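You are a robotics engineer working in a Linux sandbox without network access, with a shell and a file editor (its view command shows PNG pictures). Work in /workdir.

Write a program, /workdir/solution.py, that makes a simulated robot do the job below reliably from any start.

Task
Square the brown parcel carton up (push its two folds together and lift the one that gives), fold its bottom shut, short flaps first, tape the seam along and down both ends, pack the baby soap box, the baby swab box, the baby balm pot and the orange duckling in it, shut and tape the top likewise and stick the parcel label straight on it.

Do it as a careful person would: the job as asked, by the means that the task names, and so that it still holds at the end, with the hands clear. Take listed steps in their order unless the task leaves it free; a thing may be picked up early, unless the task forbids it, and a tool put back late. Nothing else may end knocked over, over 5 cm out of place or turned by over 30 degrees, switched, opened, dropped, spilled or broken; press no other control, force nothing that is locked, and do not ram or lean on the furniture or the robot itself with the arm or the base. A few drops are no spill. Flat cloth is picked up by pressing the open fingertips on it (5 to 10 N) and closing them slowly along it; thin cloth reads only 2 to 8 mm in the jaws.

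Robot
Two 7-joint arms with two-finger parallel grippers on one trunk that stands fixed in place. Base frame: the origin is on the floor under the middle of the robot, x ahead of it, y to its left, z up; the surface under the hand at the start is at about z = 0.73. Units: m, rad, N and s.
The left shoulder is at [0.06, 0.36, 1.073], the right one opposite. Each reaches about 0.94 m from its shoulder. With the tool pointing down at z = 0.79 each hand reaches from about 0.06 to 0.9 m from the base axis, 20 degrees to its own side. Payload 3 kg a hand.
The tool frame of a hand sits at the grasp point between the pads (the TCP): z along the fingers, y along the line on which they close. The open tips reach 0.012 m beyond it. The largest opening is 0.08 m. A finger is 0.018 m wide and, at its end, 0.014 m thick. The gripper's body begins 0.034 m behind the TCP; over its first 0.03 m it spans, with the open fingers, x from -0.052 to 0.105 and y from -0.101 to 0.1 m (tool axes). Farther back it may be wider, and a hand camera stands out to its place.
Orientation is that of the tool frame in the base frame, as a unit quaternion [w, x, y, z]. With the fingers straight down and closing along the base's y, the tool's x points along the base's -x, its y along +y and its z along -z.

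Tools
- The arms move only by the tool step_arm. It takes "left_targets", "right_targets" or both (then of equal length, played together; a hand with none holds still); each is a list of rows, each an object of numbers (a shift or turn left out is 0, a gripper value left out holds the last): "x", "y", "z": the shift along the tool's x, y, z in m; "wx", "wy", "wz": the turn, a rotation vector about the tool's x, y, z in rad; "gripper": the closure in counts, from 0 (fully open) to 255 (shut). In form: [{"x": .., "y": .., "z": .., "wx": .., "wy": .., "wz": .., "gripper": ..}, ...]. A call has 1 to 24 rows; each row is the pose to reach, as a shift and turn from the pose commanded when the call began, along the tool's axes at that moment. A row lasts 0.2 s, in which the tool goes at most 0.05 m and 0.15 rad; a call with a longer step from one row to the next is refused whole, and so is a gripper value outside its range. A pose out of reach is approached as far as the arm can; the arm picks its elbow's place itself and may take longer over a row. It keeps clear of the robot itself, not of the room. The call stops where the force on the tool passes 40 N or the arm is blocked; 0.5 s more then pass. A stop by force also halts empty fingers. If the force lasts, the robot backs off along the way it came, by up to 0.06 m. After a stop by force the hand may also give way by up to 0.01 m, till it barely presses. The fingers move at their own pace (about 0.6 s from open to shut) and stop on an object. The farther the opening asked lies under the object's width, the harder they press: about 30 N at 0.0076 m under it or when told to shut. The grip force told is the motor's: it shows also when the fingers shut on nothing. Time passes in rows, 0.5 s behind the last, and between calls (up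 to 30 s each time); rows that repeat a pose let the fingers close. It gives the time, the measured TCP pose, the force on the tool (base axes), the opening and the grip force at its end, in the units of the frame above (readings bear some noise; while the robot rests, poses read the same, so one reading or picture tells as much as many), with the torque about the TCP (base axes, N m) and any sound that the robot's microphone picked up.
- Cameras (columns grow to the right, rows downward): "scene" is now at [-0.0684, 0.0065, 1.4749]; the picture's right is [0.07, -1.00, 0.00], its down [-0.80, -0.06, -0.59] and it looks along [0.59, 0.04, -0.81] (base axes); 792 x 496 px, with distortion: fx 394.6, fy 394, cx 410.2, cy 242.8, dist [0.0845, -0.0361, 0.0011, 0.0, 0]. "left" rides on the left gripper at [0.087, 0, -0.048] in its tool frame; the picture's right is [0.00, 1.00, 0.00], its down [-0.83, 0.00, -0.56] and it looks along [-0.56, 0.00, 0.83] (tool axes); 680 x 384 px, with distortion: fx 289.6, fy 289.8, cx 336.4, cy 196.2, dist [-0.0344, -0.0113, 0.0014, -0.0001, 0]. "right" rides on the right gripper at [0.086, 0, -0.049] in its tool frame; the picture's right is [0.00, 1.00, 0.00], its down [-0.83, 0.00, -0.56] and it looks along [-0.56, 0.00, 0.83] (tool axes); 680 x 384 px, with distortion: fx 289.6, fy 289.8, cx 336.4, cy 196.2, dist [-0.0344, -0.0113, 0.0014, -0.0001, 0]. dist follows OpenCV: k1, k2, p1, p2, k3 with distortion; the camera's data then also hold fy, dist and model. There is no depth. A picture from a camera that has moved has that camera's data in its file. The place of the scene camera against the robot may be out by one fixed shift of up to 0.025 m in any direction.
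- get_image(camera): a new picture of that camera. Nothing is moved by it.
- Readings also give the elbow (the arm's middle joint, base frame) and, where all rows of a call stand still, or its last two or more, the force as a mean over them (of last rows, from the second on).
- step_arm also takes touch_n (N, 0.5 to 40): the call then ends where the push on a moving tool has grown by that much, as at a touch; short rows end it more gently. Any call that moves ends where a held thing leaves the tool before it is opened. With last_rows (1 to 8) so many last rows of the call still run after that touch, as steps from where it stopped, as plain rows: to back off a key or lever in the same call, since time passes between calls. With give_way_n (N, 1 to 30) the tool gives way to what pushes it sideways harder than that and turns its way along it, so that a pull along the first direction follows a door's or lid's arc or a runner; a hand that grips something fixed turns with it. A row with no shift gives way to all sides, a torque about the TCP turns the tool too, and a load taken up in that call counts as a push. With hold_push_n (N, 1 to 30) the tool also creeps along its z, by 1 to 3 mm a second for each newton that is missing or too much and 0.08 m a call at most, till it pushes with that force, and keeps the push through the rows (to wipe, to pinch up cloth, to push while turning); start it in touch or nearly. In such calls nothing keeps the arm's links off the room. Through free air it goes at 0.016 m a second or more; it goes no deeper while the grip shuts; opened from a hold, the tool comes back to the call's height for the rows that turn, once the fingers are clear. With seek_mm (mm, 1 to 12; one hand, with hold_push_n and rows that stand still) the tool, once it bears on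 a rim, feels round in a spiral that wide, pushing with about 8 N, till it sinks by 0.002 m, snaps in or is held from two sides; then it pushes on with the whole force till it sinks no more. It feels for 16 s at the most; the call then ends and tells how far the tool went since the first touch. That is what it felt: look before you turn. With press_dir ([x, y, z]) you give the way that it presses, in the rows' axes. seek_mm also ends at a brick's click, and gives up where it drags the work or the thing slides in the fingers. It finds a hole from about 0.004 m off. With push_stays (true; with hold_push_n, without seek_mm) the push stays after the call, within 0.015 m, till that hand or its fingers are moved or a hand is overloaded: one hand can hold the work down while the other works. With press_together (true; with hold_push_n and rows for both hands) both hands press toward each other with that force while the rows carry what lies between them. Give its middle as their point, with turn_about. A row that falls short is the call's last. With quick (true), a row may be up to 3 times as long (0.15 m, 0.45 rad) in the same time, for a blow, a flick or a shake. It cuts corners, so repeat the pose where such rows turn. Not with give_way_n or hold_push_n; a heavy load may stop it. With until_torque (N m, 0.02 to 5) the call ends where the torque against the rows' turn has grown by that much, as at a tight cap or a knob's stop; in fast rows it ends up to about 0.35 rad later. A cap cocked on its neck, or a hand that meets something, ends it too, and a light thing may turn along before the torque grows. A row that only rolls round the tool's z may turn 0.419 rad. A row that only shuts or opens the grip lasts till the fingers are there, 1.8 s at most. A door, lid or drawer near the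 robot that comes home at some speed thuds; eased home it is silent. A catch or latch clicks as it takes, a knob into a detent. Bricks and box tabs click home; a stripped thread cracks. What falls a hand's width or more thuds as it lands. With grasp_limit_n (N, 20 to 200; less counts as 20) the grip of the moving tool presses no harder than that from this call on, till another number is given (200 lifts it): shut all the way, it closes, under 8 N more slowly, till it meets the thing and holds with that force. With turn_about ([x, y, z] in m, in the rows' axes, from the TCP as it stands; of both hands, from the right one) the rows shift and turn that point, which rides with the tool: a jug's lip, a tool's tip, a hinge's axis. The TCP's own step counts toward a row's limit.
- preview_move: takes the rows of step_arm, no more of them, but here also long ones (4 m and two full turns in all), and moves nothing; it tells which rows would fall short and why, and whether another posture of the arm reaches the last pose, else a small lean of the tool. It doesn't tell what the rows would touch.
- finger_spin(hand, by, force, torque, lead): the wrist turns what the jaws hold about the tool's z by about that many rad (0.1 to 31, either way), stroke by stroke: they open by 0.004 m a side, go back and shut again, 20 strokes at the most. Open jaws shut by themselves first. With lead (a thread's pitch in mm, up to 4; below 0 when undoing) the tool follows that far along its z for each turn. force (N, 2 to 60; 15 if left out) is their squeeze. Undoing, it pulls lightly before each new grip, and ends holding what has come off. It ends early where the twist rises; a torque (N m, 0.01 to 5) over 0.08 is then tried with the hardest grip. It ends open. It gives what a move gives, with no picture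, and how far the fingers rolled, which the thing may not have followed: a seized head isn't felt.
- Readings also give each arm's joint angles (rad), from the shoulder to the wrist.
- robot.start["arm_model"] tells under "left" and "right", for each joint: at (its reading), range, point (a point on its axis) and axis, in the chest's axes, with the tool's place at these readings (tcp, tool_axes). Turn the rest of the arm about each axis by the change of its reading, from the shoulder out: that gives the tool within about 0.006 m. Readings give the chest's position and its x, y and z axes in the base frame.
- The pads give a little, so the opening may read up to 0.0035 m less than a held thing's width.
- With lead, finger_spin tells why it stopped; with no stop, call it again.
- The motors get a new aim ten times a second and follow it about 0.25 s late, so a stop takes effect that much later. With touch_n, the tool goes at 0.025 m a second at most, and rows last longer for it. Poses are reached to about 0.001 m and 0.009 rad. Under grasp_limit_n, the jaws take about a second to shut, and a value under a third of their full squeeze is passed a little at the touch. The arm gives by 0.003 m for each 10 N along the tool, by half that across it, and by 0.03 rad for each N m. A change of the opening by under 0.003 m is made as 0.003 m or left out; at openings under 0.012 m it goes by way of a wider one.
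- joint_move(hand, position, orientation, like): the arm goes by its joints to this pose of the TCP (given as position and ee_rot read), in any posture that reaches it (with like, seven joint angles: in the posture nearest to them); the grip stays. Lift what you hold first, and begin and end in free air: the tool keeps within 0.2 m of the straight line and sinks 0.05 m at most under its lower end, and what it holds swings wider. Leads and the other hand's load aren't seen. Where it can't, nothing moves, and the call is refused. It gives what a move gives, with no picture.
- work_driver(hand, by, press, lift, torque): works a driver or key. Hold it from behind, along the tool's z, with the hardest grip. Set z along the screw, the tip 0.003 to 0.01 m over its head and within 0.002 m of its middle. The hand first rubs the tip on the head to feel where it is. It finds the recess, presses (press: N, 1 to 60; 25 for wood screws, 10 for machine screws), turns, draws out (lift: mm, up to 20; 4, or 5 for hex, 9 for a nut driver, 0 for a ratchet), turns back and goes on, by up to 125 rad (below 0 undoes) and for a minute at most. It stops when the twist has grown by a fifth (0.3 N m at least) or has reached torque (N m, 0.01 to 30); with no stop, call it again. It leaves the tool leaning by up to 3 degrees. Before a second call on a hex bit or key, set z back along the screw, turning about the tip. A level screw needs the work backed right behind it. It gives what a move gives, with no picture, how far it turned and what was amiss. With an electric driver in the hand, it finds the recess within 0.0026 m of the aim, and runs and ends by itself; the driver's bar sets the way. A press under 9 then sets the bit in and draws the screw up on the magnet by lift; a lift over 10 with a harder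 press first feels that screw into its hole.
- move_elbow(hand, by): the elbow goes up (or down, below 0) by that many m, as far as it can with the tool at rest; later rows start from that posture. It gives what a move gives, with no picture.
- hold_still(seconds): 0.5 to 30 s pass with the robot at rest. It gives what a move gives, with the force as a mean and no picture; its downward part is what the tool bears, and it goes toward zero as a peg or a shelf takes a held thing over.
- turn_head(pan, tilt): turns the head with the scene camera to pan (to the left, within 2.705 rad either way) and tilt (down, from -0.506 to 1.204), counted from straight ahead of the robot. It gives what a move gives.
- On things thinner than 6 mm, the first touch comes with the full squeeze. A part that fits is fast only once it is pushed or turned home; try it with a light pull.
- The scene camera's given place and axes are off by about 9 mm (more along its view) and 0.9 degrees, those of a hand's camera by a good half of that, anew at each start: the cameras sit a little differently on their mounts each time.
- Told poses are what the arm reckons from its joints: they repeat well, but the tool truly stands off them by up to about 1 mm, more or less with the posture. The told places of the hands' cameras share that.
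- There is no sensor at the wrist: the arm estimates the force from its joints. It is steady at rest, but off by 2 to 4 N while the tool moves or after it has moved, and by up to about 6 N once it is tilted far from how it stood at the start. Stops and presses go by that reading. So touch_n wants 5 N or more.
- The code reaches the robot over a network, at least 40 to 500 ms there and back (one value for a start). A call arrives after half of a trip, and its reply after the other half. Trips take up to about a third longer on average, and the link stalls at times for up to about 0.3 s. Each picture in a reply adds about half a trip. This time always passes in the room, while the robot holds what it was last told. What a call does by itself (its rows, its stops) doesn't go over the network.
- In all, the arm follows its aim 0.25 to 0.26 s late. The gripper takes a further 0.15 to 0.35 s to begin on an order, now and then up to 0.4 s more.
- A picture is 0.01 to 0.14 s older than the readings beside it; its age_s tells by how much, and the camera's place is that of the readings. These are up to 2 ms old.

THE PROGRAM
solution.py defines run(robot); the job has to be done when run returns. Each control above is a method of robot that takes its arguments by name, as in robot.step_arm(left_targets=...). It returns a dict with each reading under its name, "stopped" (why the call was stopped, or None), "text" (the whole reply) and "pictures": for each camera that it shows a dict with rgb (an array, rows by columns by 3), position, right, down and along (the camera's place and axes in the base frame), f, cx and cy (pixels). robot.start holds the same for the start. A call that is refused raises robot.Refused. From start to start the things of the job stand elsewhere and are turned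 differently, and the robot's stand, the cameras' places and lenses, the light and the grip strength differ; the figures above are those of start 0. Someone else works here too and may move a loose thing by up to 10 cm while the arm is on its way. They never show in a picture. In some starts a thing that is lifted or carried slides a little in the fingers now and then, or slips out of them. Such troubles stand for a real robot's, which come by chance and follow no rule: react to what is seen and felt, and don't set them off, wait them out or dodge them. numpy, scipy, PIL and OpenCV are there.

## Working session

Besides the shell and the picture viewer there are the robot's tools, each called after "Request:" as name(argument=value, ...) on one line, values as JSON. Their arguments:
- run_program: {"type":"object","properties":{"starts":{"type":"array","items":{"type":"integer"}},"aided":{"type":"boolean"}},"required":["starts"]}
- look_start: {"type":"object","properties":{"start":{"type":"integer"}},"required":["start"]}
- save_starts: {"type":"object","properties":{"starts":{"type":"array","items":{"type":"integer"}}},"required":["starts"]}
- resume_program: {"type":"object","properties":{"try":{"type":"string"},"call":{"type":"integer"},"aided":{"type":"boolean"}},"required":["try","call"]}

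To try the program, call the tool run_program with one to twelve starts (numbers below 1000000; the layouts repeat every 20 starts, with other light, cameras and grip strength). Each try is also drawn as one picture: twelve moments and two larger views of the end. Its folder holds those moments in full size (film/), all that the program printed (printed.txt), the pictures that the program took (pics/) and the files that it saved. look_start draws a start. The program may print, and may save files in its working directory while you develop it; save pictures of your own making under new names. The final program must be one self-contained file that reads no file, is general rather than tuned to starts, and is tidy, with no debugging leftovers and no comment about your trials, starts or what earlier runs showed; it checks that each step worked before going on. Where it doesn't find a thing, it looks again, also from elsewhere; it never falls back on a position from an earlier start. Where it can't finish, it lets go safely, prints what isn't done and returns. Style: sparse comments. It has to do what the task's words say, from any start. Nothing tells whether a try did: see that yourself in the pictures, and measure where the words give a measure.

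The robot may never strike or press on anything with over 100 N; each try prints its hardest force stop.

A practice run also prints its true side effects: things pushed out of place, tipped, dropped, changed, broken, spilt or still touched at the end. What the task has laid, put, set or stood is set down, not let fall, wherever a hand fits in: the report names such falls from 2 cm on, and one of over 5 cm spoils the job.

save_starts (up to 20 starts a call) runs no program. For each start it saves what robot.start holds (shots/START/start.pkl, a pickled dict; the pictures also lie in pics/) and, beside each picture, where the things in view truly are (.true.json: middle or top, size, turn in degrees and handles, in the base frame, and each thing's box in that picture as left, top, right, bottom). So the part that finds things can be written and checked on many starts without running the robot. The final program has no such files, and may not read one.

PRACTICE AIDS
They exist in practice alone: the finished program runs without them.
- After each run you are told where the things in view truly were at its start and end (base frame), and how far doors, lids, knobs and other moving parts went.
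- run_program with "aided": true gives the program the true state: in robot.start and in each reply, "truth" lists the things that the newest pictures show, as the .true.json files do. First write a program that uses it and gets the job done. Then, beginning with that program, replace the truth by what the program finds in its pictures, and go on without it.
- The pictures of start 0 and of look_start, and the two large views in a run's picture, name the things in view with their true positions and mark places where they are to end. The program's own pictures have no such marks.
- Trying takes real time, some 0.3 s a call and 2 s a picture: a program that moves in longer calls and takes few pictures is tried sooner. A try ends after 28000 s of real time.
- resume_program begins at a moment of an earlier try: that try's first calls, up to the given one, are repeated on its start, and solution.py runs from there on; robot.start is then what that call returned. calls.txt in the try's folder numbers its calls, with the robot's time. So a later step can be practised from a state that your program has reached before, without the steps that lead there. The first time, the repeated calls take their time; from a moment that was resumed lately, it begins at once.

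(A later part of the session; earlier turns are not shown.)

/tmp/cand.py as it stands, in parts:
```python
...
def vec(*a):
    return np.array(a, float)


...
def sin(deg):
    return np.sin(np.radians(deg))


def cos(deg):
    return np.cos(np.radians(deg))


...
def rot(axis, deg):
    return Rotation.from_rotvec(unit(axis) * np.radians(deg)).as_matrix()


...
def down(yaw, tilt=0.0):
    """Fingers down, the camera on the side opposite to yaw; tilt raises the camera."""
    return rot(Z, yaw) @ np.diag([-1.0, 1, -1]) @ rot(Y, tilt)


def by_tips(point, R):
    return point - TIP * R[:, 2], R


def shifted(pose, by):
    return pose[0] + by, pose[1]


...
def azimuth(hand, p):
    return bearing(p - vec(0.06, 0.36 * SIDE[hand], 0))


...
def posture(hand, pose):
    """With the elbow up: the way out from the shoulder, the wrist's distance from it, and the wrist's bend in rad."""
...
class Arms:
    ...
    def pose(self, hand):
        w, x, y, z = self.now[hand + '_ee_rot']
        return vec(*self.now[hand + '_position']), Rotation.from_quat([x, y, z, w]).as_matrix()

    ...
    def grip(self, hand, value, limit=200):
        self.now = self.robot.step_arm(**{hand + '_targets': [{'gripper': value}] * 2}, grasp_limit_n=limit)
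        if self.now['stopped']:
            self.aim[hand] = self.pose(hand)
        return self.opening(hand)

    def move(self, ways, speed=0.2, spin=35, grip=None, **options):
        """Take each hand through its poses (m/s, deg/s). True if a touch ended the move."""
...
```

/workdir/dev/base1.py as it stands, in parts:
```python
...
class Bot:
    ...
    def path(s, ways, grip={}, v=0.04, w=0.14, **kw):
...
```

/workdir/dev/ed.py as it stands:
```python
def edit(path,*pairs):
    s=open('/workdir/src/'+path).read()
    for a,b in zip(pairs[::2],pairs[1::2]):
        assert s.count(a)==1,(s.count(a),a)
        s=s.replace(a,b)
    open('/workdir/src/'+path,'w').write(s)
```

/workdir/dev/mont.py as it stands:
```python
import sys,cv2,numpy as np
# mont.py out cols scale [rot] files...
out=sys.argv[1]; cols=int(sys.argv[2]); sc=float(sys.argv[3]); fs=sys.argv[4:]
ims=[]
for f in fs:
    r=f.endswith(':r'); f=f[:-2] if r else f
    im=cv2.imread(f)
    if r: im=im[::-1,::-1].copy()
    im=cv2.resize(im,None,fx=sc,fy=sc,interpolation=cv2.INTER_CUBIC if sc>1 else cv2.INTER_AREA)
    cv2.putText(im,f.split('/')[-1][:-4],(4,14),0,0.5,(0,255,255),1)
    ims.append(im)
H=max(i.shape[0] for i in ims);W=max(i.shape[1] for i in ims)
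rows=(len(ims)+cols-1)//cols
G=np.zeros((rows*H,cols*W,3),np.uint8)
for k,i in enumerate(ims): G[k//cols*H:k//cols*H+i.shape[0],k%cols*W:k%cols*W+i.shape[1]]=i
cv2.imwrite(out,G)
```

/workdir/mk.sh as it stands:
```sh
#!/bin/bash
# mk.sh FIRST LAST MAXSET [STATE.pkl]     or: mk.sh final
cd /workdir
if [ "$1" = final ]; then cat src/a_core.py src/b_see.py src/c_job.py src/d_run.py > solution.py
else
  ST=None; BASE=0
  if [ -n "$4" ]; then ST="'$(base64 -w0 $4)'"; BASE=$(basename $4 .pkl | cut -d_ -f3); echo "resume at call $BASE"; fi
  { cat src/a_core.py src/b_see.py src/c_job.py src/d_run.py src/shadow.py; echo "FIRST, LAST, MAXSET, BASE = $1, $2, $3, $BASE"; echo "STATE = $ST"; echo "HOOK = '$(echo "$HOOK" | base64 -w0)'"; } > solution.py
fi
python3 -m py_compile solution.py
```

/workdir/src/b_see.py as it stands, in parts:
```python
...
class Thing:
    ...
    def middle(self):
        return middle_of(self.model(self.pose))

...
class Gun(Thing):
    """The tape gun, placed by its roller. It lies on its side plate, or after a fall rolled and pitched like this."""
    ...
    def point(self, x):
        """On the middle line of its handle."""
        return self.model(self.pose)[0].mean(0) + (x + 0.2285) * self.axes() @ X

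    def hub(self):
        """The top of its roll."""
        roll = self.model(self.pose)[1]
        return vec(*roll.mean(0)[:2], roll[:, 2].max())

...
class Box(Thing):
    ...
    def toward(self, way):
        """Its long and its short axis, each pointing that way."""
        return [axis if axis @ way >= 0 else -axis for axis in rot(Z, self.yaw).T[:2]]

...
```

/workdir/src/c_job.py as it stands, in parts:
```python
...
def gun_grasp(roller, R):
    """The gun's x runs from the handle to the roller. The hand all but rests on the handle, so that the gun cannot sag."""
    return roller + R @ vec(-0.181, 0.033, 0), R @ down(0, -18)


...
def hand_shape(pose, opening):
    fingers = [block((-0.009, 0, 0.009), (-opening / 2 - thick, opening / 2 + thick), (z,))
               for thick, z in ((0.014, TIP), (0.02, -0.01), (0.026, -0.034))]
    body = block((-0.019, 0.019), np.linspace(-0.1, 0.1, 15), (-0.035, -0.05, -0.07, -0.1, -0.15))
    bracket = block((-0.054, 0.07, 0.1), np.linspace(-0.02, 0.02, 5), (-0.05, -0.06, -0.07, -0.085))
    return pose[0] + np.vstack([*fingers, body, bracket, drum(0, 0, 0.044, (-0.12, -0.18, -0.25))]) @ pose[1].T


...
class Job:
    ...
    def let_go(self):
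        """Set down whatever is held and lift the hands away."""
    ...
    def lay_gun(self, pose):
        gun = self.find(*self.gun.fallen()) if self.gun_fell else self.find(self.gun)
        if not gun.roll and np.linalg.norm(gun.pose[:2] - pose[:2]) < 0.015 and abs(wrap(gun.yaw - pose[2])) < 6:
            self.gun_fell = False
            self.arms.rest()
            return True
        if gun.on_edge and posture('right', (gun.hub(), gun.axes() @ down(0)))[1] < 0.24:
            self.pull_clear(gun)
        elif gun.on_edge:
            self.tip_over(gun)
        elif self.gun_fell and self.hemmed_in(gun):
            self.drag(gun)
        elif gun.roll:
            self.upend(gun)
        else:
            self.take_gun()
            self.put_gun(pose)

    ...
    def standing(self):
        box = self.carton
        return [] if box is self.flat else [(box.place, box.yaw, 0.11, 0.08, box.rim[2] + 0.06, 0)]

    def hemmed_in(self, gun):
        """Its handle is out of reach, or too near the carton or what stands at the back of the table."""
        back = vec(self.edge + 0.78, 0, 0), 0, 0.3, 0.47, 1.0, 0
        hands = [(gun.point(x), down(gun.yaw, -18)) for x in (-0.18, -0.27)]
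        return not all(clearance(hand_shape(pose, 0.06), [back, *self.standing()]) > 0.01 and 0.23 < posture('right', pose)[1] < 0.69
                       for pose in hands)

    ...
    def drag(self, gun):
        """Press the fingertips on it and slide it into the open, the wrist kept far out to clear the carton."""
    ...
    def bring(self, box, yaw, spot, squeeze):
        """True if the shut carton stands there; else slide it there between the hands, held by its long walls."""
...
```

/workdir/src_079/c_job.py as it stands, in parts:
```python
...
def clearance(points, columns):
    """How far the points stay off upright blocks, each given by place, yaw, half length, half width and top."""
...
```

View /tmp/m.png

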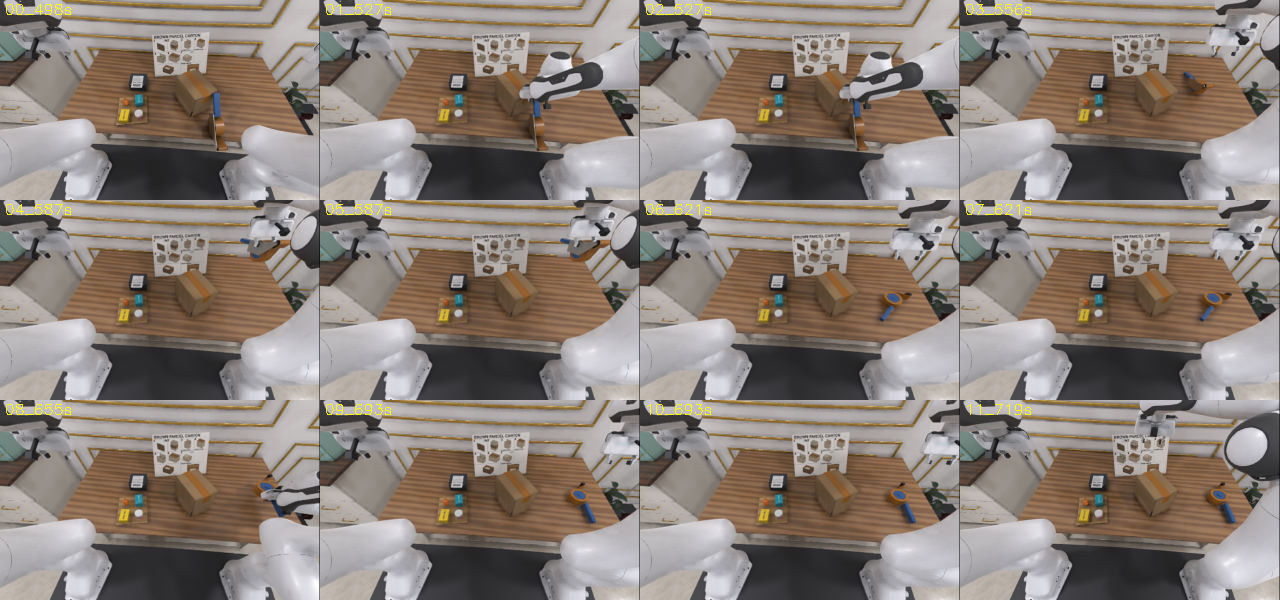

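```bash
cd /workdir && sed -i "s/0.23 < posture('right', pose)\[1\] < 0.69/0.215 < posture('right', pose)[1] < 0.69/" src/c_job.py && cat src/a_core.py src/b_see.py src/c_job.py src/d_run.py > /tmp/cand.py && python3 - <<'EOF'
exec(open('/tmp/cand.py').read())
for park in ((0.65,-0.58),(0.65,-0.66),(0.65,-0.8)):
    r=[]
    for yaw in range(-180,180,10):
        g=Gun(vec(0,0,yaw)); g.pose[:2]+=(vec(*park,0)+vec(-0.17,0.08,0)-g.middle())[:2]
        r+=[posture('right',(g.point(x),down(g.yaw,-18)))[1] for x in (-0.18,-0.27)]
    print(park,round(min(r),3),round(max(r),3))
EOF
cat > dev/hook_drop.py <<'EOF'
def _drop(job, stops):
    box = job.inverted; box.pose[:3] = 0.496, -0.156, 30
    u = box.toward(X)[0]; n, top = np.cross(Z, u), box.rim + 0.002 * Z
    def gun(x, z, lean, aside=0.0):
        handle = Z * cos(lean) - u * sin(lean)
        return gun_grasp(top + x * u + z * Z - aside * n, np.column_stack([-handle, np.cross(n, handle), -n]))
    job.armed = True
    with suppress(Setback):
        job.move({'right': [gun(*s) for s in stops]}, 0.02, 17)
        job.arms.grip('right', 60)
    job.arms.grip('right', 255)
    job.let_go()
STOPS = ((-0.13, -0.054, 60), (-0.145, -0.05, 45), (-0.155, -0.04, 30), (-0.16, 0, 15), (-0.17, 0.04, 10))
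EOF
HOOK="$(cat dev/hook_drop.py; echo '_drop(job, STOPS[:5])')" ./mk.sh 4 4 3 runs/136_start269/state_4_234.pkl
```

```text
(0.65, -0.58) 0.248 0.522
(0.65, -0.66) 0.274 0.554
(0.65, -0.8) 0.343 0.632
resume at call 234
```

Request:
resume_program(try="136_start269", call=234)

```text
start 269: the program ran to its end; ended at 854 s after 157 calls; force stops 3, the hardest at 40 N; side effects: none; picture: runs/140_start269/film.png
truly, at the start (base frame, m): brown parcel carton middle [0.401, -0.064, 0.732], turned -32.0 degrees; baby soap box middle [0.337, 0.271, 0.754], turned 4.0 degrees; brown parcel carton inside top [0.375, -0.106, 0.808], turned -32.0 degrees; baby swab box middle [0.457, 0.201, 0.759], turned 14.0 degrees; baby balm pot middle [0.351, 0.184, 0.758], turned -80.0 degrees; orange duckling middle [0.442, 0.288, 0.761], turned -150.0 degrees; parcel label middle [0.589, 0.231, 0.805], turned -87.0 degrees; label feeder middle [0.615, 0.233, 0.767], turned -87.0 degrees; brown parcel carton back wall middle [0.529, -0.142, 0.741], turned to 178.0 degrees (shut 90.0, open 0.0); brown parcel carton back bottom flap middle [0.48, -0.222, 0.741], turned to 0.0 degrees (shut 90.0, open 0.0); brown parcel carton back top flap middle [0.578, -0.062, 0.741], turned to 0.0 degrees (shut 90.0, open 0.0); gift board middle [0.398, 0.237, 0.734], turned -80.0 degrees; brown parcel carton front bottom flap middle [0.352, -0.144, 0.732], turned to 0.0 degrees (shut 90.0, open 0.0); brown parcel carton left wall middle [0.375, -0.048, 0.738], turned to 2.0 degrees (shut 90.0, open 0.0); brown parcel carton left bottom flap middle [0.328, -0.125, 0.738], turned to 0.0 degrees (shut 90.0, open 0.0); blue tape gun middle [0.446, -0.416, 0.759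], turned 10.0 degrees
truly, at the end (base frame, m): brown parcel carton middle [0.576, -0.124, 0.861], turned -109.0 degrees; baby soap box middle [0.337, 0.271, 0.754], turned 4.0 degrees; brown parcel carton inside top [0.649, -0.148, 0.911], turned -109.0 degrees; baby swab box middle [0.457, 0.201, 0.759], turned 14.0 degrees; baby balm pot middle [0.351, 0.184, 0.758], turned -80.0 degrees; orange duckling middle [0.442, 0.288, 0.761], turned -150.0 degrees; parcel label middle [0.589, 0.231, 0.805], turned -87.0 degrees; brown parcel carton left bottom flap middle [0.671, -0.083, 0.913], turned to 90.0 degrees (shut 90.0, open 0.0); brown parcel carton back bottom flap middle [0.686, -0.16, 0.917], turned to 90.3 degrees (shut 90.0, open 0.0); brown parcel carton front bottom flap middle [0.612, -0.136, 0.917], turned to 90.3 degrees (shut 90.0, open 0.0); brown parcel carton left wall middle [0.684, -0.047, 0.861], turned to 90.3 degrees (shut 90.0, open 0.0); brown parcel carton right bottom flap middle [0.626, -0.213, 0.913], turned to 90.0 degrees (shut 90.0, open 0.0); brown parcel carton back wall middle [0.722, -0.172, 0.861], turned to 89.7 degrees (shut 90.0, open 0.0); parcel leaflet middle [0.851, -0.068, 0.863], turned -81.0 degrees; brown parcel carton left top flap middle [0.683, -0.047, 0.772], turned to 0.2 degrees (shut 90.0, open 0.0); brown parcel carton right wall middle [0.614, -0.249, 0.861], turned to 90.3 degrees (shut 90.0, open 0.0)
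truly, parts that move: brown parcel carton back wall turns from 90 (shut) to 0 (open) degrees: 178 at the start, 45 to 178 on the way, 89.7 at the end; brown parcel carton back bottom flap turns from 90 (shut) to 0 (open) degrees: 0 at the start, -13.6 to 90.5 on the way, 90.3 at the end; brown parcel carton back top flap turns from 90 (shut) to 0 (open) degrees: 0 at the start, -0.4 to 2.6 on the way, 1.2 at the end; brown parcel carton front bottom flap turns from 90 (shut) to 0 (open) degrees: 0 at the start, -0.9 to 90.6 on the way, 90.3 at the end; brown parcel carton left wall turns from 90 (shut) to 0 (open) degrees: 2 at the start, 2 to 135 on the way, 90.3 at the end; brown parcel carton left bottom flap turns from 90 (shut) to 0 (open) degrees: 0 at the start, 0 to 114.3 on the way, 90 at the end; brown parcel carton left top flap turns from 90 (shut) to 0 (open) degrees: 0 at the start, -1.5 to 0.2 on the way, 0.2 at the end; brown parcel carton front top flap turns from 90 (shut) to 0 (open) degrees: 0 at the start, -0.4 to 2 on the way, 0.7 at the end
  ! 238  ['heard: thud']
While trying to tape the bottom: stopped in row 3 (right hand): the force on the tool passed its limit at 40 N (the readings are from after the stop); the commanded pose is now the measured one
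    at 262 step:1821 seal:1424 lay_gun:995 drag:1086 move:185
While trying to tape the bottom: stopped in row 4 (right hand): the force on the tool passed its limit at 40 N (the readings are from after the stop); the commanded pose is now the measured one
    at 280 step:1821 seal:1424 lay_gun:995 drag:1086 move:185
While trying to tape the bottom: stopped in row 4 (right hand): the force on the tool passed its limit at 40 N (the readings are from after the stop); the commanded pose is now the measured one
    at 298 step:1821 seal:1424 lay_gun:995 drag:1086 move:185
done 4 call 391 t=854
```

```bash
cd /workdir && HOOK="$(cat dev/hook_drop.py; echo '_drop(job, STOPS[:3])')" ./mk.sh 4 4 3 runs/136_start269/state_4_234.pkl
```

```text
resume at call 234
```

Request:
resume_program(try="136_start269", call=234)

```text
start 269: the program ran to its end; ended at 2296 s after 592 calls; force stops 0; side effects: pc gun is still touched; picture: runs/141_start269/film.png
truly, at the start (base frame, m): brown parcel carton middle [0.401, -0.064, 0.732], turned -32.0 degrees; baby soap box middle [0.337, 0.271, 0.754], turned 4.0 degrees; brown parcel carton inside top [0.375, -0.106, 0.808], turned -32.0 degrees; baby swab box middle [0.457, 0.201, 0.759], turned 14.0 degrees; baby balm pot middle [0.351, 0.184, 0.758], turned -80.0 degrees; orange duckling middle [0.442, 0.288, 0.761], turned -150.0 degrees; parcel label middle [0.589, 0.231, 0.805], turned -87.0 degrees; label feeder middle [0.615, 0.233, 0.767], turned -87.0 degrees; brown parcel carton back wall middle [0.529, -0.142, 0.741], turned to 178.0 degrees (shut 90.0, open 0.0); brown parcel carton back bottom flap middle [0.48, -0.222, 0.741], turned to 0.0 degrees (shut 90.0, open 0.0); brown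 parcel carton back top flap middle [0.578, -0.062, 0.741], turned to 0.0 degrees (shut 90.0, open 0.0); gift board middle [0.398, 0.237, 0.734], turned -80.0 degrees; brown parcel carton front bottom flap middle [0.352, -0.144, 0.732], turned to 0.0 degrees (shut 90.0, open 0.0); brown parcel carton left wall middle [0.375, -0.048, 0.738], turned to 2.0 degrees (shut 90.0, open 0.0); brown parcel carton left bottom flap middle [0.328, -0.125, 0.738], turned to 0.0 degrees (shut 90.0, open 0.0); blue tape gun middle [0.446, -0.416, 0.759], turned 10.0 degrees
truly, at the end (base frame, m): brown parcel carton middle [0.54, -0.119, 0.861], turned -109.0 degrees; baby soap box middle [0.337, 0.271, 0.754], turned 4.0 degrees; brown parcel carton inside top [0.612, -0.144, 0.911], turned -109.0 degrees; baby swab box middle [0.457, 0.201, 0.759], turned 14.0 degrees; baby balm pot middle [0.351, 0.184, 0.758], turned -80.0 degrees; orange duckling middle [0.442, 0.288, 0.761], turned -150.0 degrees; parcel label middle [0.589, 0.231, 0.805], turned -87.0 degrees
truly, parts that move: brown parcel carton back wall turns from 90 (shut) to 0 (open) degrees: 178 at the start, 90.1 to 178 on the way, 90.1 at the end; brown parcel carton back bottom flap turns from 90 (shut) to 0 (open) degrees: 0 at the start, 0 to 90.2 on the way, 90.1 at the end; brown parcel carton back top flap turns from 90 (shut) to 0 (open) degrees: 0 at the start, 0 to 1.3 on the way, 1.2 at the end; brown parcel carton front bottom flap turns from 90 (shut) to 0 (open) degrees: 0 at the start, 0 to 90.4 on the way, 90.3 at the end; brown parcel carton left wall turns from 90 (shut) to 0 (open) degrees: 2 at the start, 2 to 89.9 on the way, 89.9 at the end; brown parcel carton left bottom flap turns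 from 90 (shut) to 0 (open) degrees: 0 at the start, 0 to 90 on the way, 90 at the end; brown parcel carton right bottom flap turns from 90 (shut) to 0 (open) degrees: 89.9 at the start, 89.8 to 90.9 on the way, 90 at the end; brown parcel carton right wall turns from 90 (shut) to 0 (open) degrees: 89.8 at the start, 89.8 to 89.9 on the way, 89.9 at the end
While trying to tape the bottom: right hand out of reach, approached as far as the arm can: row 5 (row 5: the arm would meet the robot's body; short by 0.011 m and 0.087 rad)
    at 824 step:1821 seal:1424 lay_gun:995 drag:1082 travel:218 carry:206 move:181
Not done: tape the bottom call 826
```

```bash
cd /workdir && cat runs/14[01]_start269/full.txt; python3 dev/mont.py /tmp/m.png 6 0.4 runs/14[01]_start269/film/*.png
```

```text
  ! 238  ['heard: thud']
== 4 tape the bottom call 243 t=512
  248 find carton 0.498 -0.154 32 89 90 89 84 89 share 0.66
  258 find gun 0.182 -0.305 -105 share 0.99
    at 262 step:1821 seal:1424 lay_gun:995 drag:1086 move:185
== 4 tape the bottom call 265 t=556
  270 find carton 0.509 -0.150 30 89 90 89 85 86 share 0.65
  276 find gun 0.183 -0.304 -105 share 1.00
    at 280 step:1821 seal:1424 lay_gun:995 drag:1086 move:185
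== 4 tape the bottom call 283 t=590
  288 find carton 0.511 -0.150 30 88 90 89 85 87 share 0.71
  294 find gun 0.183 -0.304 -106 share 1.00
    at 298 step:1821 seal:1424 lay_gun:995 drag:1086 move:185
== 4 tape the bottom call 301 t=626
  306 find carton 0.511 -0.149 30 88 90 89 86 86 share 0.65
  312 find gun 0.184 -0.305 -105 share 1.00
== 4 tape the bottom call 320 t=673
  329 find carton 0.649 -0.148 72 89 89 85 85 85 share 0.82
  351 find gun 0.185 -0.305 -106 share 0.99
  354 confirm gun 0.185 -0.305 -106
== 4 tape the bottom call 366 t=800
  372 find carton 0.649 -0.148 72 90 89 84 89 87 share 0.80
  382 find gun 0.652 -0.661 0 share 0.99
== 4 tape the bottom call 383 t=837
  387 find carton 0.649 -0.148 72 89 89 84 86 86 share 0.78
== 4 tape the bottom call 242 t=505
  247 find carton 0.495 -0.156 29 90 90 89 84 79 share 0.77
  269 find gun 0.167 -0.356 -80 share 0.65
== 4 tape the bottom call 277 t=613
  286 find carton 0.613 -0.144 72 88 90 89 89 85 share 0.74
  308 find gun 0.171 -0.365 -80 share 0.82
== 4 tape the bottom call 316 t=735
  321 find carton 0.613 -0.144 71 88 89 88 90 89 share 0.73
  343 find gun 0.170 -0.369 -80 share 0.82
== 4 tape the bottom call 351 t=844
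  356 find carton 0.613 -0.144 72 88 83 87 88 90 share 0.76
  378 find gun 0.170 -0.374 -80 share 0.83
== 4 tape the bottom call 386 t=954
  391 find carton 0.613 -0.144 72 89 82 88 90 89 share 0.72
  413 find gun 0.170 -0.379 -80 share 0.84
== 4 tape the bottom call 421 t=1065
  426 find carton 0.613 -0.144 72 88 83 83 86 86 share 0.77
  448 find gun 0.171 -0.384 -80 share 0.84
== 4 tape the bottom call 456 t=1175
  461 find carton 0.613 -0.144 72 88 83 86 90 90 share 0.74
  483 find gun 0.171 -0.391 -80 share 0.82
== 4 tape the bottom call 491 t=1285
  496 find carton 0.613 -0.144 72 89 83 84 90 87 share 0.73
  518 find gun 0.171 -0.397 -80 share 0.81
== 4 tape the bottom call 526 t=1393
  531 find carton 0.612 -0.144 72 89 82 85 90 88 share 0.76
  553 find gun 0.171 -0.404 -80 share 0.80
== 4 tape the bottom call 561 t=1503
  566 find carton 0.613 -0.144 71 89 83 85 93 89 share 0.76
  588 find gun 0.171 -0.410 -80 share 0.81
== 4 tape the bottom call 596 t=1612
  601 find carton 0.613 -0.144 72 88 84 84 91 88 share 0.74
  627 find gun 0.171 -0.414 -80 share 0.81
== 4 tape the bottom call 635 t=1730
  640 find carton 0.613 -0.144 72 88 83 84 93 85 share 0.74
  666 find gun 0.171 -0.420 -80 share 0.79
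== 4 tape the bottom call 674 t=1848
  679 find carton 0.613 -0.144 71 89 82 83 91 85 share 0.77
  705 find gun 0.170 -0.426 -80 share 0.82
== 4 tape the bottom call 713 t=1964
  718 find carton 0.613 -0.144 72 89 84 85 90 85 share 0.74
  744 find gun 0.170 -0.433 -80 share 0.80
== 4 tape the bottom call 752 t=2083
  757 find carton 0.613 -0.144 72 88 84 85 88 86 share 0.73
  783 find gun 0.171 -0.440 -80 share 0.80
== 4 tape the bottom call 791 t=2200
  796 find carton 0.613 -0.144 72 88 83 83 89 90 share 0.74
  822 find gun 0.170 -0.447 -80 share 0.75
    at 824 step:1821 seal:1424 lay_gun:995 drag:1082 travel:218 carry:206 move:181
```

View /tmp/m.png

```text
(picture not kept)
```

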